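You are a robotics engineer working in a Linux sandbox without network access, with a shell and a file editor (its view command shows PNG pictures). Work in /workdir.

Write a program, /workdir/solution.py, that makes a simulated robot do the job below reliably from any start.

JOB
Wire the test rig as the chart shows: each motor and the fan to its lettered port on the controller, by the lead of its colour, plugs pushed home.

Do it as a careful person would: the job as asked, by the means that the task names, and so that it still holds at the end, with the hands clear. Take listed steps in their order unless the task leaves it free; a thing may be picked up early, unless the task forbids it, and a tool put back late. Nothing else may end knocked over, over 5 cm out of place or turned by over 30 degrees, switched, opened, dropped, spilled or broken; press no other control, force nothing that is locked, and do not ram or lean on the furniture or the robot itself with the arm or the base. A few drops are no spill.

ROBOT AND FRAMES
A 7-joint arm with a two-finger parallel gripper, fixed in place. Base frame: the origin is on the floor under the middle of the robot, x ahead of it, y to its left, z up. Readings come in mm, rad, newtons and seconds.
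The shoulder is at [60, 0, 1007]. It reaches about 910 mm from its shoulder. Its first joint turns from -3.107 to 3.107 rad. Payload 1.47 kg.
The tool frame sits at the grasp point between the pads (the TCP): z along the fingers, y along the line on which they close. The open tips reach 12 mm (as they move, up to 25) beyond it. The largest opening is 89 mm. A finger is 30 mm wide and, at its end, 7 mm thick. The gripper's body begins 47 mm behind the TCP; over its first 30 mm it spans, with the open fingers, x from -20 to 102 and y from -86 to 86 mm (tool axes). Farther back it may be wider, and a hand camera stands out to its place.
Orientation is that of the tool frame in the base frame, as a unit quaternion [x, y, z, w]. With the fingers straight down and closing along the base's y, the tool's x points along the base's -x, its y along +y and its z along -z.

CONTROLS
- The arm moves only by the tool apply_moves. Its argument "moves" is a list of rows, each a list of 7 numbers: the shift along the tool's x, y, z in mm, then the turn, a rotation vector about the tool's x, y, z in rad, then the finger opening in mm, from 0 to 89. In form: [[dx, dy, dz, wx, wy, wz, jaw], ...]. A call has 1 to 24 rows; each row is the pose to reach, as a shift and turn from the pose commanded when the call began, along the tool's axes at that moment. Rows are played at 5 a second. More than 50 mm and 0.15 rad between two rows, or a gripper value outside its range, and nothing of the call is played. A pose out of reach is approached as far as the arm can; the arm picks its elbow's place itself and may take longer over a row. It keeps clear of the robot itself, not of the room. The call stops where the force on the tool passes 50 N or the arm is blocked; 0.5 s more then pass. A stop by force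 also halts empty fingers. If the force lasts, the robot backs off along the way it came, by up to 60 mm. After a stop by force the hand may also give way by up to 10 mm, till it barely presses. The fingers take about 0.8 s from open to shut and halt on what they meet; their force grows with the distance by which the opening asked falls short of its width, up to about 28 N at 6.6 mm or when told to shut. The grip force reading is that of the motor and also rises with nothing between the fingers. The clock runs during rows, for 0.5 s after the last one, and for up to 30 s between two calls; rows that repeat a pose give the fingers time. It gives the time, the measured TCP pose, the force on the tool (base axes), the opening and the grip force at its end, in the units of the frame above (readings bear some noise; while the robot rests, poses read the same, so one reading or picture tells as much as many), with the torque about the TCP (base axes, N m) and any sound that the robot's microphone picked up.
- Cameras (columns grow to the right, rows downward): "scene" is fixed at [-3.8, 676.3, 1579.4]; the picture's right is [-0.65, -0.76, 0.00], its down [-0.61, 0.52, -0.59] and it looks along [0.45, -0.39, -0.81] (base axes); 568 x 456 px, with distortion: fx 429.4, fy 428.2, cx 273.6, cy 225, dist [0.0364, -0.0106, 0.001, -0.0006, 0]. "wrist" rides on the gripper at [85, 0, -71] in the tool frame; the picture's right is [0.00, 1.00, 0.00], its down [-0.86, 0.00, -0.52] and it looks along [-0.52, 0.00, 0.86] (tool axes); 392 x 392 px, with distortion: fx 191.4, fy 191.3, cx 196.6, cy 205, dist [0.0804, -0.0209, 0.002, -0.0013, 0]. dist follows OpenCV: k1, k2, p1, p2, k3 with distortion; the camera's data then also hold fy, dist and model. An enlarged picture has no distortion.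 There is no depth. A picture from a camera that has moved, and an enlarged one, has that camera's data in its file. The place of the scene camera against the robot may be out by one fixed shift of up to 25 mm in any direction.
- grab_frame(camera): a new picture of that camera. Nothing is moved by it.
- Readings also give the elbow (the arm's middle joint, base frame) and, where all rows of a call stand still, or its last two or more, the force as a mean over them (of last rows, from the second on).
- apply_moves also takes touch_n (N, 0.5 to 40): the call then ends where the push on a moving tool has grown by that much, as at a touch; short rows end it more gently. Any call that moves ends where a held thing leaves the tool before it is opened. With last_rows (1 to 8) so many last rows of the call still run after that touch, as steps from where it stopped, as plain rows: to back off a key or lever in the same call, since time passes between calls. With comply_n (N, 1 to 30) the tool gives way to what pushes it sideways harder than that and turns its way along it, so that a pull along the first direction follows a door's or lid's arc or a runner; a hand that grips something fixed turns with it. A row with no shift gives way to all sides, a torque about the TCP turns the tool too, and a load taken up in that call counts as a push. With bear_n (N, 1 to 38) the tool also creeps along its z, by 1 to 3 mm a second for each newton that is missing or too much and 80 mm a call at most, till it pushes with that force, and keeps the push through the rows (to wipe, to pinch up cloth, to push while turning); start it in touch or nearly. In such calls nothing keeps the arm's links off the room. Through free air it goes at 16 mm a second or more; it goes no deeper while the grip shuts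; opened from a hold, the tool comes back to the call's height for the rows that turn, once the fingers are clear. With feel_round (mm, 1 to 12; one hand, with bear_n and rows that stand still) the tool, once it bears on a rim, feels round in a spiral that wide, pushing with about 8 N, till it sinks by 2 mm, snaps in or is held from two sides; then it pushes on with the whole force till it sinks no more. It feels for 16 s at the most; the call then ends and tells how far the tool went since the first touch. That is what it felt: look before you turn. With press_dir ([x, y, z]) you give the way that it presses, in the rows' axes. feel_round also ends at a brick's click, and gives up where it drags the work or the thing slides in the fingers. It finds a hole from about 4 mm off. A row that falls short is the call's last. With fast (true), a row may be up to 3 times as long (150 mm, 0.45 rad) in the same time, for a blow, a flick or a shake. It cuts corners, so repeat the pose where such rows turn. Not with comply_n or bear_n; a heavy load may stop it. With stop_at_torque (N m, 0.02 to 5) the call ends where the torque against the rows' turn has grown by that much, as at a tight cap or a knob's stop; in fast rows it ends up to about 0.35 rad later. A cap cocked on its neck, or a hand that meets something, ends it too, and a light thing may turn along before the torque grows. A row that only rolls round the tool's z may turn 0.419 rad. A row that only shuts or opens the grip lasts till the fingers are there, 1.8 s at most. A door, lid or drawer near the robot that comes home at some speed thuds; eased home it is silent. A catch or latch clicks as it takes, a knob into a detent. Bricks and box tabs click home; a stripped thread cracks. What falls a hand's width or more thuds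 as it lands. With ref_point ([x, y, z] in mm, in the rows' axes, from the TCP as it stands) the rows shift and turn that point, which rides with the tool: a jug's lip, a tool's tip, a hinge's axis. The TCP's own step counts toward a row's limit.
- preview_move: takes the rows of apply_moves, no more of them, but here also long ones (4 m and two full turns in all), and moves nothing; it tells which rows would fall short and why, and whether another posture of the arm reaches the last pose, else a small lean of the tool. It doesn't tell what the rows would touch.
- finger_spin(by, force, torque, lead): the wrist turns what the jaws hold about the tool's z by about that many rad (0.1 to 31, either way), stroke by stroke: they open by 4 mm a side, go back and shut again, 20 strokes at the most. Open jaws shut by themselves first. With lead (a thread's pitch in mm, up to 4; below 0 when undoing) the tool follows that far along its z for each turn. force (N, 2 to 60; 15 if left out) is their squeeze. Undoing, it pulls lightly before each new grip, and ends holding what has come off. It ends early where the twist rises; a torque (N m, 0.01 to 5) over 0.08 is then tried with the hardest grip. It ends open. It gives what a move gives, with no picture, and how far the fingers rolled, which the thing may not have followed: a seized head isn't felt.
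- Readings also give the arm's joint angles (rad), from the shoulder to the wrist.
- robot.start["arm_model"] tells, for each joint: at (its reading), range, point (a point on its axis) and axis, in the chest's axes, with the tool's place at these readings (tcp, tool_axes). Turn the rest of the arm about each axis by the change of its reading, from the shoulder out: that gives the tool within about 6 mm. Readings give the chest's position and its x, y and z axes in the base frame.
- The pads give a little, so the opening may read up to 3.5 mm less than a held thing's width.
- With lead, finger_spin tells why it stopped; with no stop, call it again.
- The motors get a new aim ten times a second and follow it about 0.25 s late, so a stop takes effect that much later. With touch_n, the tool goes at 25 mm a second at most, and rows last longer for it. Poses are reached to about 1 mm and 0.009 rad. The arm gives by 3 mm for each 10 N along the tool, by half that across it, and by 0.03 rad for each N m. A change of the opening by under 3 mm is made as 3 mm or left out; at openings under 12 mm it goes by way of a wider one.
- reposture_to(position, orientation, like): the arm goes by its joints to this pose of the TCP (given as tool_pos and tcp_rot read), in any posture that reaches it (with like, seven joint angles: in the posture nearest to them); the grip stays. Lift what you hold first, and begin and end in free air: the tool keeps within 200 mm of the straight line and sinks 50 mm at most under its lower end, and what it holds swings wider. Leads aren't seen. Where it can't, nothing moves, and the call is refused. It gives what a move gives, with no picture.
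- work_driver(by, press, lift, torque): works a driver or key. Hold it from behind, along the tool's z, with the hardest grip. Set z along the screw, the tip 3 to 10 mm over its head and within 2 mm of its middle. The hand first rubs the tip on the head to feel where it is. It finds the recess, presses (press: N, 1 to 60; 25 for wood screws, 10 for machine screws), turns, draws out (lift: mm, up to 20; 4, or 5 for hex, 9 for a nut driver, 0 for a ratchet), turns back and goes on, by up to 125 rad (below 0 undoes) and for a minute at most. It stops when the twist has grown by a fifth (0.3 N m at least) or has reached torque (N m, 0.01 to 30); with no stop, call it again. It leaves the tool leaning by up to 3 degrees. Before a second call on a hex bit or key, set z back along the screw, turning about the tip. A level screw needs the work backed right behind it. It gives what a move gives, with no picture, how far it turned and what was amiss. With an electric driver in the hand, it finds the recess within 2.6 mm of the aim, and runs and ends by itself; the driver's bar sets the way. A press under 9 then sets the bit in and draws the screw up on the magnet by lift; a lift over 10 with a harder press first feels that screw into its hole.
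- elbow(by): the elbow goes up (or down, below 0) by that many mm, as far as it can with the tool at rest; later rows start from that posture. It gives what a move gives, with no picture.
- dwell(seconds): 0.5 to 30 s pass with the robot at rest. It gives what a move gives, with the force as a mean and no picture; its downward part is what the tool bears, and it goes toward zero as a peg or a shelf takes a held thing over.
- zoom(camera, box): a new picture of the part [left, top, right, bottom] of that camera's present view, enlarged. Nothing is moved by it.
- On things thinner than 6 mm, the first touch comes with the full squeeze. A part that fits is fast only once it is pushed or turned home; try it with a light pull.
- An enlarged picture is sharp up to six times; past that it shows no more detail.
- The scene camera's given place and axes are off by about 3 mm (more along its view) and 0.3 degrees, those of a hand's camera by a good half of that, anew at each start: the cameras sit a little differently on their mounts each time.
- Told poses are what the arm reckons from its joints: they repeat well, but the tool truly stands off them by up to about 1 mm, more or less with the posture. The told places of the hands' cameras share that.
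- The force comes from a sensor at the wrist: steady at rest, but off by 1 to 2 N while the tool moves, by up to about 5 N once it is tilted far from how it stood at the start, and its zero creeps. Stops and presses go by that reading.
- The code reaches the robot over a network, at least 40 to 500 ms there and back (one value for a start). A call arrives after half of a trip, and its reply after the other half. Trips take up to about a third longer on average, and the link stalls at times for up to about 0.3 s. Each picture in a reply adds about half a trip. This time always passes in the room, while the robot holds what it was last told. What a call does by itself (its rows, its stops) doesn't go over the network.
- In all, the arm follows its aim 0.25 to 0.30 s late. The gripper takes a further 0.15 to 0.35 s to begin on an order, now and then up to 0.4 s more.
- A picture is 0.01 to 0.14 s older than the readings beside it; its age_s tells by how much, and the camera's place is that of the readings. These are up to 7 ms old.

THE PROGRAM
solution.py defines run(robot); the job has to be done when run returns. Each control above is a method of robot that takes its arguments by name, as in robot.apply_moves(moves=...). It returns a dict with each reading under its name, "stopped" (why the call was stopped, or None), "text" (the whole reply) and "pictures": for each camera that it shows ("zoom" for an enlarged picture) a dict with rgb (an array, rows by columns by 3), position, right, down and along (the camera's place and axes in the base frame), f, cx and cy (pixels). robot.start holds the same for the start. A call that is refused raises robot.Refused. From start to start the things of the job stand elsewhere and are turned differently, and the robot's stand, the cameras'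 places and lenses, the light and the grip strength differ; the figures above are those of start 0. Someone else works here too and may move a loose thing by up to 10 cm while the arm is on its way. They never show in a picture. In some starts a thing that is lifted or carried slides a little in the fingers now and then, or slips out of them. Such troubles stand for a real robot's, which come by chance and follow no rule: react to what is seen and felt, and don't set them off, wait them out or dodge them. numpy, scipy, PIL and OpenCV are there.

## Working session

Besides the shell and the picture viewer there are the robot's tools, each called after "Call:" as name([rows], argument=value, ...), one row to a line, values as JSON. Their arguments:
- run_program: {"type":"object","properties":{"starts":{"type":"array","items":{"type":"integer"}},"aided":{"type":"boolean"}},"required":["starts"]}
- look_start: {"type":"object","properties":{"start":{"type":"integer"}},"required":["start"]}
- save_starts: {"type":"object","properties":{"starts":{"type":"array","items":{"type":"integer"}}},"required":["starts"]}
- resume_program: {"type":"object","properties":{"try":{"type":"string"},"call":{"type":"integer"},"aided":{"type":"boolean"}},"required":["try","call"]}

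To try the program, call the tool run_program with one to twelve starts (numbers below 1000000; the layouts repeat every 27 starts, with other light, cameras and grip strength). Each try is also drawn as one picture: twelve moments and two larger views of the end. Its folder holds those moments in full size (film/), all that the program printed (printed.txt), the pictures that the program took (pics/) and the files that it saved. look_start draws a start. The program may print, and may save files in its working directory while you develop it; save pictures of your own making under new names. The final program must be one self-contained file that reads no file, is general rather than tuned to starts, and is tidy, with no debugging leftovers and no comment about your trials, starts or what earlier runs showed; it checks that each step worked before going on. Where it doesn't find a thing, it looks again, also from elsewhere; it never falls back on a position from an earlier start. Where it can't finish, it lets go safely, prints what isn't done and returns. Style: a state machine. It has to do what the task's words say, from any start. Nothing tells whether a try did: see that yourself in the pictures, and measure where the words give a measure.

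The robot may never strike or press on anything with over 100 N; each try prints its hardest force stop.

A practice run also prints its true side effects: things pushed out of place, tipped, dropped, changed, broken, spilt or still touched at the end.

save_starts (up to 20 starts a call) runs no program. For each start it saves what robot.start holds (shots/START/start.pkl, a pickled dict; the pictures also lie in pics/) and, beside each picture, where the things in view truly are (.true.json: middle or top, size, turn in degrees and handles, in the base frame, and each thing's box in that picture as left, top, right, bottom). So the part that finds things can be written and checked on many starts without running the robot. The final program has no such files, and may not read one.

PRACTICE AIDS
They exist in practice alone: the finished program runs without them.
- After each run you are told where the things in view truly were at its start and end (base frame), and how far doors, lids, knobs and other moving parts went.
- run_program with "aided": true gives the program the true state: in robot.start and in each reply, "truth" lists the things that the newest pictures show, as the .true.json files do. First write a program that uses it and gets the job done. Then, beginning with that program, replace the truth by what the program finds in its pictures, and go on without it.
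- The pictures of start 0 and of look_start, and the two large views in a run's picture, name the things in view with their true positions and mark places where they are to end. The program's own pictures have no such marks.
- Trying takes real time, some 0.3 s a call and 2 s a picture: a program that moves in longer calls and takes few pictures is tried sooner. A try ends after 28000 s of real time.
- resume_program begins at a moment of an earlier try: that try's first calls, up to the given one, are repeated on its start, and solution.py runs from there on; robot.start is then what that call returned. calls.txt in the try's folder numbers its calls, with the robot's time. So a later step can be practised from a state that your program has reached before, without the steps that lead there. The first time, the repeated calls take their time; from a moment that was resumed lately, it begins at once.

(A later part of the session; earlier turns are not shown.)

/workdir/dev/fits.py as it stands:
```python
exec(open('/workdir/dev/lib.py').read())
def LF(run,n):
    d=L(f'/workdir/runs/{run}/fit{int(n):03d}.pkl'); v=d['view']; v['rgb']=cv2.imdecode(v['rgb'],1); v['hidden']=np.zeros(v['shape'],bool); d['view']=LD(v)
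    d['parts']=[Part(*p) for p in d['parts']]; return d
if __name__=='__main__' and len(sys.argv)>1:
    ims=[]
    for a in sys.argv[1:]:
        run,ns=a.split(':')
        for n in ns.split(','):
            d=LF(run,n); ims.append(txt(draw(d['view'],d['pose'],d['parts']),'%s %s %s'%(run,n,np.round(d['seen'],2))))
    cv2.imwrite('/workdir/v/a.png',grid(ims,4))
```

```bash
cd /workdir && sed -n 315,510p src/60_job.py
```

```text
    def insert(self):
        """Line the plug up with its socket and push it home, aiming a little higher or lower after a miss."""
        go = self.arm.travel
        for aim in (0.5, 2.5, -1.5):
            if not self.insertable():
                break
            go(shifted(self.entry(40), 30 * UP))
            go = self.arm.move
            self.sight_held()
            if self.insertable() and self.push(aim):
                return self.release
        return self.put_down

    def release(self):
        """Let go of the plug in its socket, and see that it is home."""
        arm = self.arm
        arm.move(arm.measured)
        arm.move(jaw=26.0)
        self.held = None
        arm.shift(70 * UP)
        return self.confirm(self.socket)

    def put_down(self):
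        """Set the held plug on a clear spot close by, to take it again in a better grip."""
        pose = self.resting_place()
        if on_side(self.held):
            self.lead.misses.append(apply(pose, self.held[:3, 3]))
        self.arm.travel(shifted(pose, 18 * UP))
        self.set_down(pose)
        return self.choose

    def straighten(self):
        """Take out a kink that keeps the plug on its side: flex the lead under a light pull on the seated end."""
        arm, start = self.arm, self.arm.pose
        for side in (-1, 1) if self.socket is self.lead.sockets[0] else (1, -1):
            poses, way = self.flexing(side)
            if all(arm.reaches(shifted(pose, 42 * way), 10) for pose in poses):
                for pose in poses:
                    arm.move(pose, step=25)
                    arm.shift(42 * way, step=2, touch=4)
                    arm.move(pose)
                arm.move(start, step=25)
                break
        return self.put_down

    def unplug(self):
        """Draw a plug out again, to seat it anew or to fetch a far end that cannot be gripped."""
        arm, lead = self.arm, self.lead
        socket = self.socket = min((socket for socket in lead.sockets if socket.filled), key=lambda socket: socket.home)
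        self.go_home()
        plug = self.sight_seated(socket)
        if plug is None:
            socket.filled = socket.home = False
            return self.choose
        grasp = Grasp(pinch_pose(plug[:3, 3], self.heading(np.pi / 2), 0.1, 0, 26, 7.5, plug[2, 3] - 7), 26.0, True, 0)
        arm.move(grasp.above(70), grasp.above(17), jaw=grasp.opening)
        if arm.move(grasp.pose, touch=5):
            raise Setback("the fingers met something")
        self.plan.fresh[:] = False
        self.close_on(plug)
        errand = self.hoist if socket.home else self.insert
        socket.filled = socket.home = False
        ends = [other.place for other in lead.sockets if other.filled] + [other[:3, 3] for other in lead.plugs]
        self.anchor = ends[0] if ends else None
        popped = arm.popped
        arm.shift(-18 * self.rig[:3, 1], step=3)
        arm.popped = popped
        arm.shift(30 * UP - 22 * self.rig[:3, 1])
        self.sight_held()
        return errand

    def rake(self):
        """Draw the cable toward the open bench with shut fingers, until a plug can be gripped."""
        arm, plan = self.arm, self.plan
        rows, columns = np.nonzero(ndimage.binary_erosion(plan.cable(self.lead.colour))[::3, ::3])
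        points = np.column_stack([plan.xs[3 * columns], plan.ys[3 * rows], np.zeros(len(rows))])
        ends = np.array([self.local(plug[:3, 3]) for plug in self.lead.plugs] or [(0, 0, 0)])
        behind = np.linalg.norm(points[:, None] - ends, axis=-1).min(1)
        plan.fresh[:] = False
        for point in points[np.argsort(abs(behind - 55) + 1000 * (behind < 40))][:150]:
            stroke = np.clip((BACK_LANE - 15 if point[1] > 35 else FRONT_LANE) - point[1], -110, 110)
            way = self.rig[:3, 1] * np.sign(stroke)
            for pitch, turned in itertools.product(np.radians((0, 10, 20, 30, 40)), (0, np.pi / 2, -np.pi / 2)):
                pose = pinch_pose(apply(self.rig, point), self.heading(np.pi / 2 + turned), pitch, 0, 0, 0, BENCH_Z)
                tips = apply(pose, corners((-16, 16, -7, 7, TIP, TIP)))
                offset = apply(self.rig, point) - tips.mean(0)
                pose = shifted(pose, offset * (1, 1, 0) - way * (8 + np.ptp(tips @ way) / 2))
                stages = [shifted(pose, 60 * UP), pose, shifted(pose, way * (abs(stroke) + 8))]
                if abs(stroke) > 25 and all(arm.reaches(stage) and clearance(plan, stage, hand_points(0.0)) > 3
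                                            for stage in stages):
                    self.go_home()
                    arm.travel(stages[0], jaw=0.0)
                    arm.move(shifted(pose, 15 * UP))
                    arm.move(shifted(pose, -3 * UP), touch=4)
                    arm.shift(2 * UP)
                    arm.shift(stages[2][:3, 3] - pose[:3, 3], touch=12)
                    arm.shift(30 * UP - 5 * way)
                    self.lead.misses.clear()
                    return self.choose
        self.lead.misses.clear()
        raise Setback("the lead cannot be reached")

    def check(self):
        """Look at every seated plug once more: at the end, and when one was heard to come out."""
        self.go_home()
        for socket in self.plan.sockets:
            self.lead = next(lead for lead in self.leads if lead.colour == socket.colour)
            if socket.filled and self.confirm(socket) == self.unplug:
                return self.unplug
        self.arm.popped = False
        return self.choose if self.waiting else self.finish

    def recover(self):
        """Bring the hand to safety after a setback; a plug that is still held is put down."""
        arm = self.arm
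        if self.held is not None and arm.width > 8:
            if abs(self.local(arm.pose[:3, 3])[1] + 25) < 25 and 45 < arm.pose[2, 3] - BENCH_Z < 80:
                arm.shift(-25 * self.rig[:3, 1], step=4)
            return self.put_down
        return self.let_go

    def let_go(self):
        """Lower what the fingers may still hold, open them, and go up."""
        arm = self.arm
        with contextlib.suppress(Setback):
            if self.held is not None and arm.width > 8:
                arm.shift(UP * (BENCH_Z + 28 - arm.pose[2, 3]), touch=4)
        self.held = None
        with contextlib.suppress(Setback):
            arm.move(jaw=max(26.0, arm.jaw))
            arm.shift(-15 * arm.pose[:3, 2])
        arm.rise(SAFE_HEIGHT)
        if self.setbacks > MAX_SETBACKS:
            return self.finish
        if self.plan is None:
            return self.find_rig
        self.plan.fresh[:] = False
        return self.choose

    def finish(self):
        """Take the hand away and tell what is not done."""
        self.arm.rise(SWING_HEIGHT)
        undone = [f"the {lead.colour} lead" for lead in self.leads if not all(socket.home for socket in lead.sockets)]
        if undone or not self.leads:
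            print("Not done:", ", ".join(undone) or "the rig was not found")

    # ------------------------------------------------------------ planning

    def rank(self, lead):
        """Stubborn leads last, a begun one first, then those in front, then those whose loop covers least."""
        left, right = (self.local(socket.place)[0] for socket in lead.sockets)
        others = [self.local(plug[:3, 3]) for other in self.leads if other is not lead and other.empty
                  for plug in other.plugs]
        covered = sum(left - 35 < x < right + 35 and y < 0 for x, y, _ in others)
        depth = max((self.local(plug[:3, 3])[1] for plug in lead.plugs), default=0)
        return lead.rounds // 8, len(lead.empty), depth > 0, covered * (depth <= 0), lead.length

    def least_lean(self, socket):
        """The least pitch of the fingers, in degrees, at which the arm reaches a plug in the socket."""
        centre = socket.place - 12 * self.rig[:3, 1]
        for lean in (4, 8, 12):
            pose = pinch_pose(centre, self.heading(np.pi / 2), np.radians(lean), 0, 26, 7.5, centre[2] - 6)
            if self.arm.reaches(pose, 20):
                return lean
        return 16

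    def grasp_on(self, plug):
        """The best grasp on a plug of the lead in work; it counts as worse for each miss there."""
        grasp = plug_grasp(self.arm, self.plan, plug, self.plan.clutter(self.lead.colour), self.lead.lean)
        misses = sum(np.linalg.norm(miss - plug[:3, 3]) < 20 for miss in self.lead.misses)
        if grasp is None or misses > 2:
            return None
        grasp.cost += 4 * misses
        return grasp

    def spots(self, anchor, side, space, near=None):
        """Places in front of the rig for a plug whose lead comes from the anchor, as (cost, pose), the best first.

        They have this much space round them, and lie near the given point or leave the lead a little slack."""
        places = np.array(list(itertools.product(range(-440, 431, 10), range(-130, -69, 10), [6])))
        span = side * (places[:, 0] - self.local(anchor)[0])
        slack = self.lead.length - span
        if near is None:
            costs = np.maximum((slack - 110) / 60, (110 - slack) / 8)
        else:
            costs = abs(places[:, 0] - self.local(near)[0]) / 60 + np.maximum(50 - slack, 0) / 8
            costs += np.maximum(100 - span, 0) / 8
            costs[abs(span) > self.lead.length - 25] = np.inf
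        room = self.plan.sample(self.plan.room(self.lead.colour), places)
        costs += abs(places[:, 1] - FRONT_LANE) / 20 + np.maximum(space - room, 0) * 9 / space
        heading = self.heading(0 if side > 0 else np.pi)
        spots = [(costs[index], make_pose(turn(UP * heading), apply(self.rig, places[index])))
                 for index in np.argsort(costs) if costs[index] < np.inf]
        return [(cost, spot) for cost, spot in spots
                if self.arm.reaches(make_pose(tool_rotation(heading, 0.12), spot[:3, 3] + 22 * UP), 15)]
```

```bash
cd /workdir && cat src/10_core.py src/30_plug.py
```

```text
"""Wire the test rig: each motor and the fan to its lettered port, by the lead of its colour.

Lengths are in mm, angles in rad, forces in N. A pose is a 4x4 matrix.
Rig axes: x to the right as seen from the front, y into the rig, z up; the origin is on the
bench under the middle of the controller's front.
Plug axes: x toward the nose, y across the wide side, z up; the origin is the body's middle.
"""
import contextlib
import functools
import itertools
from dataclasses import dataclass, field

import cv2
import numpy as np
from scipy import linalg, ndimage, optimize, stats
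from scipy.spatial.transform import Rotation

# Log chroma (red/green, blue/green) of each colour against that of the bench.
CHROMA = {"red": (0.84, 0.21), "green": (-0.9, -0.22), "blue": (-0.55, 0.76),
          "yellow": (0.06, -0.88), "white": (-0.11, 0.25)}
LEAD_LENGTH = {"red": 513, "green": 358, "blue": 358, "yellow": 513, "white": 563}

BENCH_Z = 740.0
SOCKET_HEIGHT = 40.0
PORT_XS = (-80.0, -40.0, 0.0, 40.0, 80.0)
DEVICE_XS = (-275.0, -190.0, 190.0, 275.0, 365.0)
CONTROLLER = (-108, 108, 0, 70, 0, 73)
GAP_X = 134.0
BENCH = (-560, 640, -200, 380)
UP = np.array([0.0, 0.0, 1.0])

TIP = 24.5
WIDE_OPEN = 89.0
SAFE_HEIGHT, SWING_HEIGHT = 130.0, 240.0
FRONT_LANE, BACK_LANE = -100.0, 135.0
WRIST_LENGTH, WRIST_OFFSET = 247.0, 76.0
MIN_STRETCH, MAX_STRETCH, MAX_TWIST = 152.0, 642.0, 2.9


class Setback(Exception):
    """A step did not work; the hand has to be brought to safety before going on."""


# The ways in which a fit can fail on a picture that does not show what it should.
MISFITS = (ArithmeticError, LookupError, ValueError, cv2.error)


# ---------------------------------------------------------------- geometry

def make_pose(rotation=np.eye(3), position=(0, 0, 0)):
    pose = np.eye(4)
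    pose[:3, :3], pose[:3, 3] = rotation, position
    return pose


def turn(vector):
    return Rotation.from_rotvec(vector).as_matrix()


def rotvec(rotation):
    return Rotation.from_matrix(rotation).as_rotvec()


def inverse(pose):
    return make_pose(pose[:3, :3].T, -pose[:3, :3].T @ pose[:3, 3])


def apply(pose, points):
    return np.asarray(points, float) @ pose[:3, :3].T + pose[:3, 3]


def shifted(pose, shift):
    return make_pose(pose[:3, :3], pose[:3, 3] + shift)


def unit(vector):
    vector = np.asarray(vector, float)
    return vector / np.maximum(np.linalg.norm(vector, axis=-1, keepdims=True), 1e-9)


def wrap(angle):
    return (angle + np.pi) % (2 * np.pi) - np.pi


def bearing(vector):
    return float(np.arctan2(vector[1], vector[0]))


def level(angle):
    return np.array([np.cos(angle), np.sin(angle), 0.0])


def corners(box):
    return np.array(list(itertools.product(box[0:2], box[2:4], box[4:6])), float)


def box_distance(points, boxes):
    """Signed distance of each point from the nearest of the boxes (x0, x1, y0, y1, z0, z1)."""
    boxes = np.asarray(boxes, float)
    points = np.asarray(points, float)[..., None, :]
    gap = np.maximum(boxes[:, 0::2] - points, points - boxes[:, 1::2])
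    outside = np.linalg.norm(np.maximum(gap, 0), axis=-1)
    return (outside + np.minimum(gap.max(-1), 0)).min(-1)


def device_boxes(x, fan=False):
    """Base, socket housing and body of a motor or of the fan."""
    boxes = [(x - 29, x + 29, -1, 66, 0, 20), (x - 14, x + 14, 0, 12, 20, 52)]
    if fan:
        return boxes + [(x - 27, x + 27, 12, 48, 20, 80)]
    return boxes + [(x - 21, x + 21, 12, 54, 20, 62), (x - 8, x + 8, 25, 41, 62, 86)]


def rig_boxes():
    boxes = [CONTROLLER, (-130, 130, 24, 46, 0, 5)]
    for x in DEVICE_XS:
        boxes += device_boxes(x, fan=x == DEVICE_XS[-1])
    return boxes


# ---------------------------------------------------------------- pictures

class View:
    """A picture with the camera that took it."""

    def __init__(self, picture):
        self.rgb = np.asarray(picture["rgb"], np.float32)
        axes = np.column_stack([picture[key] for key in ("right", "down", "along")])
        self.pose = make_pose(Rotation.from_matrix(axes).as_matrix(), picture["position"])
        self.focal = np.array([picture["f"], picture.get("fy", picture["f"])], float)
        self.centre = np.array([picture["cx"], picture["cy"]], float)
        dist = picture.get("dist")
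        self.dist = np.zeros(5) if dist is None else np.asarray(dist, float)
        self.shape = self.rgb.shape[:2]
        self.hidden = np.zeros(self.shape, bool)

    @property
    def origin(self):
        return self.pose[:3, 3]

    def project(self, points):
        local = (np.asarray(points, float) - self.origin) @ self.pose[:3, :3]
        flat = local[..., :2] / np.maximum(local[..., 2:], 1.0)
        if self.dist.any():
            k1, k2, p1, p2, k3 = self.dist
            x, y = flat[..., 0], flat[..., 1]
            r2 = np.minimum(x * x + y * y, 2.5)
            gain = 1 + r2 * (k1 + r2 * (k2 + r2 * k3))
            flat = np.stack([x * gain + 2 * p1 * x * y + p2 * (r2 + 2 * x * x),
                             y * gain + p1 * (r2 + 2 * y * y) + 2 * p2 * x * y], -1)
        return flat * self.focal + self.centre

    def inside(self, pixels, margin=0):
        limit = np.array(self.shape[::-1]) - 1 - margin
        return np.all((pixels >= margin) & (pixels <= limit), -1)

    def outline(self, points):
        """Mask of the convex hull of the points."""
        mask = np.zeros(self.shape, np.uint8)
        pixels = np.clip(self.project(points), -4000, 4000)
        cv2.fillConvexPoly(mask, cv2.convexHull(np.round(pixels * 16).astype(np.int32)), 1, shift=4)
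        return mask.astype(bool)

    def outline_boxes(self, pose, boxes):
        return np.any([self.outline(apply(pose, corners(box))) for box in boxes], 0)

    def rectify(self, frame, xs, ys, shadow=False):
        """Colours on the xy plane of a frame (rows follow ys), and where they were in sight."""
        grid = np.stack([*np.meshgrid(xs, ys), np.zeros((len(ys), len(xs)))], -1)
        pixels = self.project(apply(frame, grid)).astype(np.float32)
        colours = cv2.remap(self.rgb, pixels, None, cv2.INTER_LINEAR, borderMode=cv2.BORDER_REPLICATE)
        hidden = cv2.remap((self.hidden | shadow).astype(np.uint8), pixels, None, cv2.INTER_NEAREST)
        return colours, self.inside(pixels) & (hidden == 0)


def log_colour(rgb):
    """Log chroma (red/green, blue/green) and log brightness."""
    logs = np.log(np.asarray(rgb, np.float32) + 8)
    red, green, blue = logs[..., 0], logs[..., 1], logs[..., 2]
    return np.stack([red - green, blue - green, (red + green + blue) / 3], -1)


def bench_colour(rgb):
    """Log colour of the wooden bench: the middle of the brighter tan pixels."""
    logs = log_colour(rgb).reshape(-1, 3)
    tan = logs[(abs(logs[:, 0] - 0.17) < 0.15) & (abs(logs[:, 1] + 0.38) < 0.18)]
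    if len(tan) < 50:
        return np.median(logs, 0)
    return np.median(tan[tan[:, 2] >= np.percentile(tan[:, 2], 40)], 0)


def disc(radius):
    return cv2.getStructuringElement(cv2.MORPH_ELLIPSE, (2 * radius + 1,) * 2)


def ramp(value, low, high):
    return np.clip((value - low) / (high - low), 0, 1)


def tint(colour, name):
    """How far log colours, taken against the bench, look like the named one (0 to 1)."""
    if name == "black":
        return ramp(colour[..., 2], -0.55, -0.9) * ramp(np.linalg.norm(colour[..., :2], axis=-1), 0.6, 0.45)
    hue = np.array(CHROMA[name])
    share = colour[..., :2] @ hue / (hue @ hue)
    stray = abs(colour[..., :2] @ [hue[1], -hue[0]]) / (hue @ hue)
    if name == "white":
        return (ramp(share, 0.3, 0.6) * ramp(share, 2.0, 1.6) * ramp(stray, 0.75, 0.5)
                * ramp(colour[..., 2], -0.45, -0.2))
    lowest = 0.55 if name == "blue" else 0.3
    return ramp(share, lowest, lowest + 0.2) * ramp(stray / np.maximum(share, 0.3), 0.55, 0.35)


# ---------------------------------------------------------------- fitting outlines

@dataclass
class Part:
    """A convex piece of a thing: the hull of the vertices, grown by the radius."""
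    vertices: np.ndarray
    radius: float = 0.0
    colour: str = ""

    @property
    def box(self):
        return np.column_stack([self.vertices.min(0) - self.radius, self.vertices.max(0) + self.radius]).ravel()

    def contour(self, eye):
        """Points along the outline as seen from the eye, the outward direction at each, and its weight."""
        middle = self.vertices.mean(0)
        sight = unit(middle - eye)
        rays = self.vertices - eye
        flat = rays @ linalg.null_space(sight[None]) / (rays @ sight)[:, None]
        ring = self.vertices[cv2.convexHull(flat.astype(np.float32) * 1000, returnPoints=False).ravel()]
        samples = []
        for start, end in zip(ring, np.roll(ring, 1, axis=0)):
            normal = np.cross(end - start, unit(start - eye))
            count = int(np.linalg.norm(normal) / 0.8)
            normal = unit(normal) * np.sign(normal @ (start - middle))
            if count > 2:
                points = np.linspace(start, end, count + 1)[1:-1] + normal * self.radius
                samples += [[*point, *normal, count ** -0.5] for point in points]
        return np.reshape(samples, (-1, 7))


def plug_parts(colour, square):
    tip, wide, high = (22, 3.15, 3.15) if square else (21, 6, 2.5)
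    shoulder = corners((tip - 1, tip - 1, -wide, wide, -high, high))
    return [Part(corners((-10.8, 10.8, -7.8, 7.8, -4.8, 4.8)), 1.2, colour),
            Part(corners((12, tip - 1, -wide, wide, -high, high))),
            Part(np.vstack([shoulder, corners((tip, tip, 1 - wide, wide - 1, 1 - high, high - 1))]))]


def finger_parts(opening):
    parts = []
    for side, (inner, outer, length, tip) in itertools.product((-1, 1), ((0, 2, 15, 23), (2, 7, 16, 24))):
        span = side * (opening / 2 + np.array([inner, outer]))
        rounded = [corners((-length + cut, length - cut, *span, -14, tip - 1 + cut)) for cut in (0, 1)]
        parts.append(Part(np.vstack(rounded), 0, "black"))
    return parts


class Outline:
    """Fits the outline of a thing to a picture.

    Screens are boxes in the thing's axes that hide what is behind them. Masked pixels are left out,
    and so are those of a lead of another bright colour, which may cross in front."""

    step = 0.1

    def __init__(self, view, parts, screens=(), mask=False):
        self.view, self.parts, self.screens = view, parts, list(screens)
        smooth, bench = cv2.GaussianBlur(view.rgb, (0, 0), 0.8), bench_colour(view.rgb)
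        self.colour = log_colour(smooth) - bench
        self.shades = np.sqrt((smooth + 4) / np.exp(bench[2]))
        self.covers = {part.colour: tint(self.colour, part.colour).astype(np.float32) for part in parts if part.colour}
        foreign = np.any([tint(self.colour, name) > 0.9 for name in CHROMA if name not in ("white", *self.covers)], 0)
        self.mask = cv2.dilate(cv2.morphologyEx(foreign.astype(np.uint8), cv2.MORPH_OPEN, disc(3)), disc(5)) | mask

    def profiles(self, pose, reach, blur):
        """For points on the outline: how a change of pose moves each along its normal, its weight,
        the contrast along that normal, and how far the part's colour ends there."""
        eye = apply(inverse(pose), self.view.origin)
        places = np.arange(-round(reach / self.step), round(reach / self.step) + 1) * self.step
        found = []
        for part in self.parts:
            samples = part.contour(eye)
            sight = samples[:, None, :3] + unit(eye - samples[:, :3])[:, None] * np.geomspace(0.3, 30, 14)[:, None]
            others = self.screens + [other.box for other in self.parts if other is not part]
            samples = samples[box_distance(sight, others).min(1, initial=1) > 0]
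            points, normals = samples[:, :3], samples[:, 3:6]
            if not len(points):
                continue
            pixels = self.view.project(apply(pose, points[:, None] + places[:, None] * normals[:, None]))
            pixels = pixels.astype(np.float32)
            shades = cv2.remap(self.shades, pixels, None, cv2.INTER_LINEAR)
            slope = ndimage.gaussian_filter1d(shades, blur / self.step, axis=1, order=1, mode="nearest")
            contrast = np.linalg.norm(slope, axis=-1) * max(blur, 0.25) / self.step * 2.5
            ending = np.full(contrast.shape, 0.5)
            if part.colour:
                covered = cv2.remap(self.covers[part.colour], pixels, None, cv2.INTER_LINEAR)
                ending = ndimage.correlate1d(covered, np.repeat([1, 0, -1], (6, 7, 6)) / 6, mode="nearest")
            masked = cv2.remap(self.mask, pixels, None, cv2.INTER_NEAREST) > 0
            weights = samples[:, 6] * np.where(masked[:, len(places) // 2], 0.1, 1)
            contrast *= self.view.inside(pixels, 4 + 3 * blur) & ~masked
            found.append((np.hstack([normals, np.cross(points, normals)]), weights, contrast, ending))
        return places, *map(np.concatenate, zip(*found))

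    def search(self, pose, reach, turns):
        """The best of the pose's turned variants, shifted across the line of sight by up to reach."""
        results = []
        for vector in turns:
            variant = pose @ make_pose(turn(vector))
            places, slopes, weights, contrast, ending = self.profiles(variant, 1.5 * reach + 1, 0.3)
            busy = np.tanh(ndimage.uniform_filter1d(contrast, 25) / 0.12)
            strength = np.tanh(contrast / 0.12) * (1 + ending) - 0.7 * busy
            across = linalg.null_space(apply(inverse(variant), self.view.origin)[None]).T
            shifts = np.array(list(itertools.product(np.arange(-reach, reach + 0.1, 0.25), repeat=2))) @ across
            columns = np.round((shifts @ slopes[:, :3].T - places[0]) / self.step).astype(int)
            scores = strength[np.arange(len(weights)), columns] @ weights / weights.sum()
            scores -= 0.03 * np.linalg.norm(shifts, axis=1) / reach + 0.1 * np.linalg.norm(vector)
            results.append((scores.max(), variant @ make_pose(position=shifts[np.argmax(scores)])))
        return max(results, key=lambda result: result[0])[1]

    def refine(self, pose, spread):
        """The pose drawn onto the nearest edges, and the share of the outline that has one.

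        spread tells how far it may be off along and about its own axes."""
        stiffness = np.diag(1 / np.square(spread))
        start, change = pose, np.zeros(6)
        for reach in (0.9, 0.7, 0.5, 0.4, 0.35):
            places, slopes, weights, contrast, ending = self.profiles(pose, reach + 1, 0.1)
            best = np.argmax(contrast * (1.2 + ending) * np.exp(-0.5 * (places / reach) ** 2), axis=1)
            peak = contrast[np.arange(len(best)), best]
            bump = np.maximum(contrast - 0.6 * peak[:, None], 0) * (abs(places - places[best, None]) < 0.45) + 1e-9
            offsets, sure = bump @ places / bump.sum(1), ramp(peak, 0.03, 0.12)
            update = np.zeros(6)
            for tolerance in np.geomspace(reach, reach / 3, 4):
                trust = weights * sure / (1 + ((offsets - slopes @ update) / tolerance) ** 2) / 0.2 ** 2
                update = np.linalg.solve(slopes.T * trust @ slopes + stiffness,
                                         slopes.T * trust @ offsets - stiffness @ change)
            change += update
            pose = start @ make_pose(turn(change[3:]), change[:3])
        return pose, np.average(sure * (abs(offsets - slopes @ update) < 0.25), weights=weights)

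    def shows_colour(self, pose):
        """Whether much of the first part is nearer to its own colour than to that of any other lead."""
        chroma = self.colour[self.view.outline(apply(pose, self.parts[0].vertices)) & (self.mask == 0)][:, :2]
        nearest = np.linalg.norm(chroma[:, None] - 0.8 * np.array(list(CHROMA.values())), axis=-1).argmin(1)
        return np.sum(nearest == list(CHROMA).index(self.parts[0].colour)) > 0.35 * len(chroma)

    def fit_plug(self, pose, reach, swings, spread):
        """Pose of a plug near the given one, and how well it matches.

        swings are the turns to try, in order, as (axis, degrees either way)."""
        for axis, swing in swings:
            angles = np.radians(np.arange(-swing, swing + 1, 3 if axis else 6))
            pose = self.search(pose, reach, np.outer(angles, np.eye(3)[axis]))
            reach = min(reach, 3)
        pose, match = self.refine(pose, spread)
        return pose, match * self.shows_colour(pose)

    def find_plug(self, guesses, reach, swings, spread):
        """The best fit that any of the guesses leads to, or None; each is a pose and its handicap."""
        best, best_match = None, 0.63
        for guess, handicap in guesses:
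            if best_match + handicap < 0.88:
                pose, match = self.fit_plug(guess, reach, swings, spread)
                if match - handicap > best_match:
                    best, best_match = pose, match - handicap
        return best
```

```bash
cd /workdir && cat src/40_arm.py src/50_grasp.py; cat dev/ed.py
```

```text
# ---------------------------------------------------------------- the arm

def tool_rotation(heading, pitch=0.0, roll=0.0):
    """Fingers down with the camera toward the heading, then tipped forward and rolled."""
    ahead = level(heading)
    upright = np.column_stack([ahead, np.cross(-UP, ahead), -UP])
    return turn(ahead * roll) @ upright @ turn([0, pitch, 0])


def leaning_rotation(heading, lean):
    """Fingers down with the camera toward the heading, then tipped along a level vector."""
    return turn(np.cross(-UP, lean)) @ tool_rotation(heading)


def heading_and_lean(rotation):
    axis = np.cross(-UP, rotation[:, 2])
    angle = np.arctan2(np.linalg.norm(axis), -rotation[2, 2])
    swing = unit(axis) * angle
    return bearing(turn(-swing) @ rotation[:, 0]), np.cross(swing, -UP)


def finger_boxes(opening):
    """The fingers and their links in tool axes."""
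    half = opening / 2
    tip = TIP - 12.5 * ramp(opening, 30, 89) ** 2
    boxes = []
    for inner, outer, length, top, bottom in ((0, 7, 16, -14, 0), (5, 14, 8, -20, -7.5), (0, 18, 14, -46, -38)):
        for side in (-1, 1):
            span = sorted((side * (half + inner), side * (half + outer)))
            boxes.append((-length, length, *span, top, tip + bottom))
    return boxes


class Arm:
    """The robot's controls, with the commanded tool pose kept in step."""

    def __init__(self, robot):
        self.robot = robot
        self.shoulder = np.add(robot.start["chest position"], robot.start["arm_model"]["point"][1])
        self.popped = False
        self.note(robot.start)
        self.pose = self.measured
        self.jaw = WIDE_OPEN
        self.lens = View(robot.start["pictures"]["wrist"])
        self.mounts = [inverse(self.measured) @ self.lens.pose]
        self.lens_error = np.zeros(3)

    def note(self, reply):
        self.reply = reply
        self.measured = make_pose(Rotation.from_quat(reply["tcp_rot"]).as_matrix(), reply["tool_pos"])
        self.force = np.array(reply["ft_force"], float)
        self.width = reply["gripper_width"]
        self.popped |= "pop" in reply["text"]
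        return reply

    @property
    def mount(self):
        """Pose of the wrist camera in tool axes, as a mean over all readings."""
        mean = np.mean(self.mounts, 0)
        return make_pose(Rotation.from_matrix(mean[:3, :3]).as_matrix(), mean[:3, 3] - self.lens_error)

    def azimuth(self, point):
        return bearing(point - self.shoulder)

    def strain(self, pose):
        """Shoulder-to-wrist distance at a tool pose, and the turn of the last joint."""
        along = pose[:3, 2]
        back = self.shoulder - (pose[:3, 3] - WRIST_LENGTH * along)
        across = back - (back @ along) * along
        stretch = np.hypot(back @ along, np.linalg.norm(across) - WRIST_OFFSET)
        return stretch, np.arctan2(across @ pose[:3, 1], -across @ pose[:3, 0])

    def excess(self, pose, spare=0.0):
        """How far a pose is out of reach."""
        stretch, twist = self.strain(pose)
        return max(0, MIN_STRETCH + spare - stretch, stretch - MAX_STRETCH + spare, 200 * (abs(twist) - MAX_TWIST))

    def reaches(self, pose, spare=0.0):
        return self.excess(pose, spare) == 0

    def stance(self, position, heading):
        """The most upright pose that reaches the position, or else the one that comes nearest."""
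        outward = level(self.azimuth(position))
        poses = (make_pose(leaning_rotation(heading, outward * np.radians(lean)), position)
                 for lean in sorted(range(-30, 73, 3), key=abs))
        return min(poses, key=lambda pose: self.excess(pose, 15))

    def path(self, waypoints, step, split=1):
        """Poses through the waypoints, split to a row; the hand never turns through the last joint's stop."""
        poses = [self.pose]
        for end in waypoints:
            states = []
            for pose in (poses[-1], end):
                heading, lean = heading_and_lean(pose[:3, :3])
                azimuth = self.azimuth(pose[:3, 3])
                states.append(np.r_[pose[:3, 3], lean, azimuth + wrap(heading - azimuth)])
            change = states[1] - states[0]
            if np.linalg.norm(rotvec(poses[-1][:3, :3].T @ end[:3, :3])) < 0.3:
                change[6] = wrap(change[6])
            rows = max(np.linalg.norm(change[:3]) / step, (np.linalg.norm(change[3:6]) + abs(change[6])) / 0.12)
            for state in np.linspace(states[0], states[0] + change, int(np.ceil(rows * split - 1e-6)) + 1)[1:]:
                poses.append(make_pose(leaning_rotation(state[6], state[3:6]), state[:3]))
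        return poses

    def play(self, poses, touch=None):
        """Play the poses as the rows of one call; tells whether the touch came."""
        steps = [inverse(self.pose) @ pose for pose in poses]
        rows = [[*map(float, step[:3, 3]), *map(float, rotvec(step[:3, :3])), float(self.jaw)] for step in steps]
        reply = self.note(self.robot.apply_moves(moves=rows, **({} if touch is None else {"touch_n": touch})))
        if not reply["stopped"] and "out of reach" not in reply["text"]:
            self.pose = poses[-1]
            return False
        self.pose = self.measured
        if touch is None or "as much as was asked" not in reply["text"]:
            raise Setback(reply["stopped"] or "a pose was out of reach")
        return True

    def move(self, *waypoints, step=45.0, jaw=None, touch=None):
        """Go through the waypoints. With touch, tells whether something was met on the way."""
        if jaw is not None:
            self.jaw = jaw
        poses = self.path(waypoints, step)[1:] or [self.pose]
        return any(self.play(poses[first:first + 24], touch) for first in range(0, len(poses), 24))

    def glide(self, *waypoints):
        """Go through the waypoints so smoothly that a hanging lead does not swing."""
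        poses = self.path(waypoints, 45.0, 50)
        times = np.arange(1, 25) / 24
        shares = times - np.sin(2 * np.pi * times) / (2 * np.pi)
        legs = int(np.ceil(len(poses) / 600))
        for leg in range(legs):
            self.play([poses[round((leg + share) / legs * (len(poses) - 1))] for share in shares])

    def shift(self, vector, **options):
        return self.move(shifted(self.pose, vector), **options)

    def raised(self, pose, height):
        """The pose lifted to a height over the bench, leaning more where it has to."""
        lifted = shifted(pose, UP * max(0, BENCH_Z + height - pose[2, 3]))
        return lifted if self.reaches(lifted) else self.stance(lifted[:3, 3], heading_and_lean(pose[:3, :3])[0])

    def travel(self, pose, **options):
        """Go to the pose by way of a safe height."""
        height = max(SAFE_HEIGHT, self.pose[2, 3] - BENCH_Z, pose[2, 3] - BENCH_Z)
        self.move(self.raised(self.pose, SAFE_HEIGHT), self.raised(pose, min(height, 250)), pose, **options)

    def rise(self, height):
        """Go up to a height over the bench, or as far as the arm will go; a folded arm reaches out a little first."""
        with contextlib.suppress(Setback):
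            if self.strain(self.pose)[0] < MIN_STRETCH:
                self.shift(40 * level(self.azimuth(self.pose[:3, 3])) + 15 * UP)
            if self.pose[2, 3] < BENCH_Z + height - 5:
                self.move(self.raised(self.pose, height))

    def swing(self, pose):
        """Take the empty hand to a high pose by the joints, which brings them back from near their stops."""
        self.rise(SWING_HEIGHT)
        if self.pose[2, 3] < BENCH_Z + SAFE_HEIGHT:
            raise Setback("the hand is too low to swing")
        like = [self.azimuth(pose[:3, 3]), 0.0, 0.0, 1.8, 0.0, 1.3, float(self.strain(pose)[1])]
        try:
            self.note(self.robot.reposture_to(
                position=pose[:3, 3].tolist(), like=like,
                orientation=Rotation.from_matrix(pose[:3, :3]).as_quat().tolist()))
        except self.robot.Refused:
            self.travel(pose)
        self.pose = self.measured
        if self.reply["stopped"]:
            raise Setback(self.reply["stopped"])

    def feel_in(self, direction):
        """Press along the direction, feeling round for a hole."""
        self.note(self.robot.apply_moves(moves=[[0.0] * 6 + [self.jaw]] * 4, bear_n=18, feel_round=4,
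                                         press_dir=(direction @ self.pose[:3, :3]).tolist()))
        self.pose = self.measured

    def picture(self, reply, name):
        view = View(reply["pictures"][name])
        self.mounts.append(inverse(self.measured) @ view.pose)
        view.pose = shifted(view.pose, -self.measured[:3, :3] @ self.lens_error)
        self.pose = view.pose @ inverse(self.mount)
        padded = [np.add(box, (-3, 3, -2, 3, 0, 3)) for box in finger_boxes(self.width)]
        view.hidden = view.outline_boxes(self.pose, padded + [(-30, 36, -70, 70, -80, -38)])
        return view

    def glance(self):
        """The wrist camera's whole picture."""
        return self.picture(self.robot.grab_frame(camera="wrist"), "wrist")

    def look(self, points):
        """An enlarged wrist picture that shows all the points."""
        self.lens.pose = self.pose @ self.mount
        size = np.array(self.lens.shape[::-1])
        pixels = self.lens.project(points)
        span = int(np.clip(np.ptp(pixels, axis=0).max() / 2, size.min() / 12 + 1, size.min() / 2))
        middle = (pixels.min(0) + pixels.max(0)) / 2
        column, row = np.clip(middle, span, size - span).astype(int).tolist()
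        box = [column - span, row - span, column + span, row + span]
        return self.picture(self.robot.zoom(camera="wrist", box=box), "zoom")

    def viewpoint(self, points, eye):
        """The easiest tool pose that shows the points, past the fingers, from near the eye."""
        mount = self.mount
        azimuth = self.azimuth(eye)
        now = wrap(heading_and_lean(self.pose[:3, :3])[0] - self.azimuth(self.pose[:3, 3]))
        stances = np.radians(list(itertools.product(range(-150, 151, 15), range(-16, 41, 4), range(-12, 13, 12))))
        effort = abs(stances - (now, 0, 0)) @ (0.1, 0.3, 1.0) + abs(stances[:, 0]) * 0.05
        rotations = [tool_rotation(azimuth + turned, *tilts) for turned, *tilts in stances[np.argsort(effort)]]
        for pull, rise in ((0, 0), (0, 40), (40, 0), (-40, 0), (40, 40), (80, 0), (-40, 60), (80, 60), (130, 0),
                           (130, 60), (-80, 100), (190, 0), (190, 60), (260, 30)):
            origin = eye - pull * level(azimuth) + rise * UP
            for rotation in rotations:
                right, down, along = ((points - origin) @ rotation @ mount[:3, :3]).T
                pose = make_pose(rotation, origin - rotation @ mount[:3, 3])
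                if (np.all((down > -1.02 * along) & (down < 0.12 * along) & (abs(right) < 0.98 * along))
                        and pose[2, 3] > BENCH_Z + SAFE_HEIGHT and self.reaches(pose, 20)):
                    return pose
        raise Setback("no place to look from")


# ---------------------------------------------------------------- choosing grasps

@dataclass
class Grasp:
    """A tool pose to close the fingers at. A firm grasp is good enough to push a plug home."""
    pose: np.ndarray
    opening: float
    firm: bool
    cost: float

    def above(self, height):
        """The pose on the way in: along the fingers for the last 20 mm, straight down before that."""
        return shifted(self.pose, -min(height, 20) * self.pose[:3, 2] + max(height - 20, 0) * UP)


@functools.lru_cache(maxsize=None)
def hand_points(opening):
    """Points over the underside and flanks of the hand and its camera, in tool axes."""
    half = opening / 2
    outlines = (
        (16, ((half, TIP), (half + 7, TIP), (half + 7, -14))),
        (8, ((half + 14, 17), (half + 14, -14), (half + 19, -21))),
        (7, ((half + 19, -21), (half + 31, -31), (half + 44, -35), (half + 53, -42), (50, -70))),
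        (26, ((0, -46), (51, -46))), (32, ((51, -46), (51, -100))), (38, ((51, -100), (45, -260))))
    points = []
    for length, outline in outlines:
        for start, end in zip(outline, outline[1:]):
            for y, z in np.linspace(start, end, int(np.hypot(*np.subtract(end, start)) / 5) + 2):
                points += [(x, side * y, z) for x in np.linspace(-length, length, 5) for side in (-1, 1)]
    for x, z in ((-56, -80), (-38, -80), (50, -106), (76, -76), (96, -63), (104, -75), (111, -88)):
        points += [(x, y, z) for y in (-22, -11, 0, 11, 22)]
    return np.array(points)


def clearance(plan, pose, points, margin=3):
    """Least height of the points over the obstacles within the margin of them."""
    local = apply(inverse(plan.rig) @ pose, points)
    nearby = local[:, None] + np.array([(1, 0, 0), (-1, 0, 0), (0, 1, 0), (0, -1, 0)]) * margin
    heights = plan.sample(plan.heights, nearby).max(1)
    return np.min(local[:, 2] - heights, where=heights > 0, initial=100)


def pinch_pose(centre, heading, pitch, roll, opening, front, floor):
    """Tool pose around a thing, its pads ending front mm ahead of the centre and just over the floor."""
    rotation = tool_rotation(heading, pitch, roll)
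    tips = corners((-16, 16, -opening / 2 - 7, opening / 2 + 7, TIP, TIP)) @ rotation.T
    ahead = level(heading)
    conditions = np.array([rotation[:, 1], ahead, UP])
    values = (0, front - (tips @ ahead).max(), floor + 0.5 - centre[2] - tips[:, 2].min())
    return make_pose(rotation, centre + np.linalg.solve(conditions, values))


def on_side(plug):
    return abs(plug[2, 1]) > 1.7 * abs(plug[2, 2])


def half_height(plug):
    return abs(plug[2, 1:3]) @ (9, 6)


def askew(plug):
    """The roll of a plug that a twist in its lead holds up on one edge; nought if it lies on a face or a flank."""
    roll = wrap(2 * np.arctan2(plug[2, 1], plug[2, 2]) + np.pi * on_side(plug)) / 2
    return roll * (abs(roll) > 0.15)


def plug_grasp(arm, plan, plug, clutter, lean):
    """The best grasp on a plug that lies at this pose, or None.

    clutter is the layer of the other leads; lean is the least pitch, in degrees, that serves at the socket."""
    centre, heading, slope = plug[:3, 3], bearing(plug[:3, 0]), np.arcsin(plug[2, 0])
    floor, skew = max(BENCH_Z, centre[2] - half_height(plug) - 1.5), np.clip(askew(plug), -0.52, 0.52)
    top = np.pad(patch((-12, 12, -7, 7)), ((0, 0), (0, 1)))
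    covered = plan.sample(clutter, apply(inverse(plan.rig) @ plug, top)).mean()
    bodies = cv2.morphologyEx(clutter, cv2.MORPH_OPEN, disc(4))
    choices = []
    for opening, backward, pitch, roll, lift in itertools.product(
            (28.0, 24.0), (False, True), (4, 8, 12, 16, 20, 28, 36, -5, -14, -22),
            (0, 5, -5, 10, -10, 14, -14, 18, -18), (0, 4)):
        firm = not (backward or lift or on_side(plug)) and lean <= pitch <= max(lean, 12) and abs(roll) < 6
        cost = 0.1 * abs(pitch - lean) + 0.3 * abs(roll) + 6 * (not firm) + (opening < 28) + lift / 2 + 40 * covered
        if not (lift and abs(roll) > 5):
            choices.append((cost, firm, opening, backward, np.radians(pitch), np.radians(roll), lift))
    best = None
    for cost, firm, opening, backward, pitch, roll, lift in sorted(choices):
        if best and best.cost <= cost:
            break
        tilt = pitch + (-slope if backward else slope)
        front = 32 * np.cos(tilt) - 7 if pitch > 0.3 else 7.5
        roll += -skew if backward else skew
        pose = pinch_pose(centre, heading + np.pi * backward, tilt, roll, opening, front, floor + lift)
        shallow = max(0, apply(inverse(pose), centre)[2] - 25.5)
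        grasp = Grasp(pose, opening, firm, cost + 2 * shallow * bool(skew))
        if abs(roll) > 0.6 or not (arm.reaches(pose) and arm.reaches(grasp.above(90))):
            continue
        if min(clearance(plan, stage, hand_points(opening)) for stage in (pose, grasp.above(20))) < 3:
            continue
        tips = patch((-18, 18, 9.5, opening / 2 + 10), (-18, 18, -opening / 2 - 10, -9.5))
        tips = apply(inverse(plan.rig) @ pose, np.column_stack([tips, np.full(len(tips), TIP)]))
        for layer, height in ((clutter, 6), (bodies, 13)):
            grasp.cost += 80 * np.mean(plan.sample(layer, tips) * (tips[:, 2] < height))
        best = grasp if best is None or grasp.cost < best.cost else best
    return best


def hanging(rotation, length):
    """For a plug held at this rotation: the way to the tip of the plug that hangs from it, and where that one faces."""
    tail = -rotation[:, 0]
    bend = np.arccos(-tail[2])
    facing = turn(unit(np.cross(tail, -UP)) * bend) @ rotation[:, 2]
    share = bend / (np.pi / 2)
    return 55 * share ** 1.3 * level(bearing(tail)) - (length + 21 - 38 * share ** 2) * UP, facing
C,R,P,M,A,G,J=['/workdir/src/'+f for f in('10_core.py','20_rig.py','30_plug.py','35_map.py','40_arm.py','50_grasp.py','60_job.py')]
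T='/workdir/dev/trace.py'
def sub(f,a,b,cnt=1):
    s=open(f).read(); assert s.count(a)>=1,(f,a); open(f,'w').write(s.replace(a,b) if cnt==0 else s.replace(a,b,cnt))
def between(f,a,b,new):
    s=open(f).read(); i=s.index(a); j=s.index(b,i) if b else len(s); open(f,'w').write(s[:i]+new+s[j:])
```

```bash
cd /workdir && cat dev/t_cal.py; echo ------; cat /tmp/t3.py; echo -----; cat dev/trace.py; ls runs 2>/dev/null | tail -5; ls
```

```text
import sys; _a=sys.argv[1:]; sys.argv=sys.argv[:1]
exec(open('/workdir/dev/fits.py').read())
import re
def cal_sets(pat):
    for r in sorted(glob.glob('/workdir/runs/'+pat)):
        if not os.path.exists(r+'/fit000.pkl'): continue
        t=open(r+'/log.txt').read()
        if t.count('CALIBRATE')!=1: continue
        ls=[(np.array([float(x) for x in a.split()]),float(m)) for a,m in re.findall(r'lens \[([^]]*)\] (\S+)',t)]
        e=ls[-1][0] if ls[-1][1]>0.45 else np.zeros(3)
        d=LF(r.split('/')[-1],0); mount=shifted(inverse(d['tool'])@d['view'].pose,e)
        views=[LV(p) for p in sorted(glob.glob(r+'/pics/*_zoom.png'))[:len(ls)]]
        err=np.median([[float(x) for x in m.split()] for m in re.findall(r'PUSH HIT True.*err \[([^]]*)\]',t)],0)
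        yield r.split('/')[-1],mount,views,ls,err
if __name__=='__main__' and _a:
    ims=[]
    for name,mount,views,ls,err in cal_sets('04[0179]_*'):
        if name not in _a: continue
        v=views[0]; tool=v.pose@inverse(mount); parts=finger_parts(30.0)
        ims.append(txt(draw(v,tool@make_pose(position=ls[0][0]),parts,1),'%s %s %s'%(name,ls[0][0],ls[0][1])))
    cv2.imwrite('/workdir/v/a.png',grid(ims,4))
------
import sys; sys.argv=sys.argv[:1]
exec(open('/workdir/dev/t_cal.py').read())
ims=[]
for name,mount,views,ls,err in cal_sets('04[0179]_*'):
    out=[]
    for v in views:
        tool=v.pose@inverse(mount); o=Outline(v,finger_parts(30.0))
        sight=unit(apply(tool,[8,0,20])-v.origin)
        res=[o.refine(o.search(shifted(tool,k*sight),7,[np.zeros(3)]),(3,3,3,1e-4,1e-4,1e-4)) for k in (0,-3,3,-6,6)]
        p,m=max(res,key=lambda r:r[1])
        out.append('%s %.2f'%(np.round(apply(inverse(tool),p[:3,3]),1),m))
        if name[4:] in('start105','start82','start108','start111','start80','start102','start112','start84') and v is views[0]: ims.append(txt(draw(v,p,o.parts),name))
    print(name,'old',np.round(ls[-1][0],1),ls[-1][1],'err',np.round(err,1),'|',*out)
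cv2.imwrite('/workdir/v/a.png',grid(ims,4))
-----
import traceback as _tb
_views=[]
_cur=['']
_jl=open('joints.txt','w',buffering=1)
JOB=[None]
def _fmt(p,job=None):
    q=inverse(JOB[0].rig)@p
    return '(%.1f %.1f %.1f h%.0f u%.0f r%.0f)'%(*q[:3,3],np.degrees(bearing(q[:3,0])),np.degrees(np.arcsin(np.clip(q[2,0],-1,1))),np.degrees(np.arctan2(q[2,1],q[2,2])))
def _pack(view):
    d=dump(view); d['rgb']=cv2.imencode('.png',d['rgb'])[1]; d['hidden']=None; return d
def _wrap(cls,name):
    def deco(f):
        old=getattr(cls,name)
        def new(self,*a,**k): return f(old,self,*a,**k)
        new.__name__=name; setattr(cls,name,new)
    return deco
_ms=[]
@_wrap(Outline,'fit_plug')
def _(old,self,*a):
    r=old(self,*a); _ms.append(r); return r
@_wrap(Outline,'find_plug')
def _(old,self,guesses,*a):
    _ms.clear(); res=old(self,guesses,*a); guess=guesses[0][0]
    pose,m=max(_ms,key=lambda r:r[1]+(r[0] is res)); n=len(_views); _views.append(0); j=JOB[0]
    save('fit%03d'%n,dict(mask=np.packbits(self.mask),view=_pack(self.view),guess=guess,parts=[(p.vertices,p.radius,p.colour) for p in self.parts],args=a,screens=self.screens,pose=pose,seen=m,tool=j.arm.pose))
    r=inverse(j.arm.pose)@pose
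    kind='seat' if len(self.parts)==1 else 'held' if self.screens else 'look'
    log('   fit%03d'%n,kind,'%.2f'%m,_fmt(pose),'moved',np.round((inverse(guess)@pose)[:3,3],1),'intool',np.round(r[:3,3],1),'pitch %.1f roll %.1f'%(np.degrees(np.arctan2(r[2,0],r[0,0])),np.degrees(np.arcsin(r[2,1]))))
    return res
@_wrap(Outline,'refine')
def _(old,self,guess,*a):
    pose,m=old(self,guess,*a)
    if self.parts[0].colour=='black': log('   lens',(inverse(JOB[0].arm.pose)@pose)[:3,3],'%.2f'%m)
    return pose,m
_match=match_socket
def match_socket(view,rig,socket,search):
    spot,score=_match(view,rig,socket,search)
    if search[0]<10 and score<.8: log('   socket',apply(inverse(rig),spot),'%.2f'%score)
    return spot,score
@_wrap(Arm,'note')
def _(old,self,reply):
    if reply.get('stopped') and 'as was asked' not in reply['stopped'] and 'it sank' not in reply['stopped'] or 'heard' in reply['text'] and 'snap' not in reply['text'] or 'out of reach' in reply['text']:
        log('   !!',reply['time'],reply.get('stopped'),[l[:150] for l in reply['text'].split('\n') if 'heard' in l or 'out of reach' in l])
    old(self,reply)
    j=JOB[0]
    print(reply['time'],_cur[0],*reply['joint angles'],'|',*np.round(self.measured[:3,3]),'|',*np.round(self.strain(self.measured),2),'|',*reply['elbow'],'|',*reply['tcp_rot'],file=_jl)
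    if j and _push: _push.append((round(float(-self.force@j.rig[:3,1])),round(float((j.entry(0)-self.measured)[:3,3]@j.rig[:3,1]),1)))
    elif np.linalg.norm(self.force)>12: log('   FORCE',reply['time'],self.force)
    return reply
_push=[]; _felt=[]
@_wrap(Arm,'feel_in')
def _(old,self,d): _felt.append(0); return old(self,d)
@_wrap(Job,'push')
def _(old,self,offset):
    _push.append(0)
    t0=self.arm.reply['time']; _felt.clear()
    try: r=old(self,offset)
    finally: p=_push[2:]+['t%.0f'%(self.arm.reply['time']-t0)]; _push.clear()
    e=self.rig[:3,:3].T@(self.arm.measured-self.entry(0))[:3,3]
    log('   PUSH','HIT' if r else 'MISS','snap' in self.arm.reply['text'],self.lead.colour,'socket',np.round(self.local(self.socket.place),1),'aim',offset,'felt'*len(_felt),'err',np.round(e,1),'F',np.round(self.arm.force@self.rig[:3,:3]),p)
    return r
@_wrap(Job,'close_on')
def _(old,self,p):
    try: old(self,p)
    finally: log('   width',self.arm.width,'tool',_fmt(self.arm.pose))
@_wrap(Job,'__init__')
def _(old,self,robot): old(self,robot); JOB[0]=self
_plans=[]
def _state(old,self):
    _cur[0]=old.__name__
    log('%.0f'%self.arm.reply['time'],old.__name__.upper(),self.lead.colour if self.lead else '')
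    try: r=old(self)
    except Exception as e:
        log('   SETBACK',repr(e)[:200],'' if isinstance(e,Setback) else _tb.format_exc()); raise
    if old.__name__ in('choose','survey','push_back') and self.plan is not None:
        cv2.imwrite('plan%02d.jpg'%len(_plans),np.clip(np.exp(self.plan.colour[::-1,:,2:]+np.stack([self.plan.colour[::-1,:,1]-.35,0*self.plan.colour[::-1,:,0],self.plan.colour[::-1,:,0]+.17],-1)-(self.plan.colour[::-1,:,:2].sum(-1,keepdims=True))/3)*150,0,255).astype(np.uint8)); _plans.append(0)
    if old.__name__=='choose' and self.lead:
        g=self.grasp_on(self.plug) if r==self.pick else None
        log('   plan%02d'%(len(_plans)-1),self.lead.colour,[_fmt(p) for p in self.lead.plugs],*(['take',_fmt(self.plug),'cost %.1f'%g.cost,'firm' if g.firm else 'weak','to %d'%self.local(self.socket.place)[0],{'hoist':'RELAY','draw_clear':'SNAG','tug':'TUG'}.get(self.errand.__name__,'')] if g else []))
    if old.__name__=='lay': log('   spot',_fmt(self.lead.plugs[0]))
    return r
for _n in 'find_rig calibrate read_rig survey choose pick draw_clear tug push_back unhook hoist lay pay_out insert release put_down straighten unplug rake check recover let_go finish'.split(): _wrap(Job,_n)(_state)

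@_wrap(Arm,'travel')
def _(old,self,*a,**k):
    import sys
    if sys._getframe(2).f_code.co_name=='swing': log('   !! reposture refused')
    return old(self,*a,**k)
MAX_SETBACKS=14

@_wrap(Plan,'chart_foot')
def _(old,self,p):
    r=old(self,p); log('   foot',r and (r[0],round(np.degrees(bearing(r[1]))))); return r
049_start114
049_start115
049_start116
049_start117
049_start158
dev
pics
runs
shots
solution.py
src
start0
v
```

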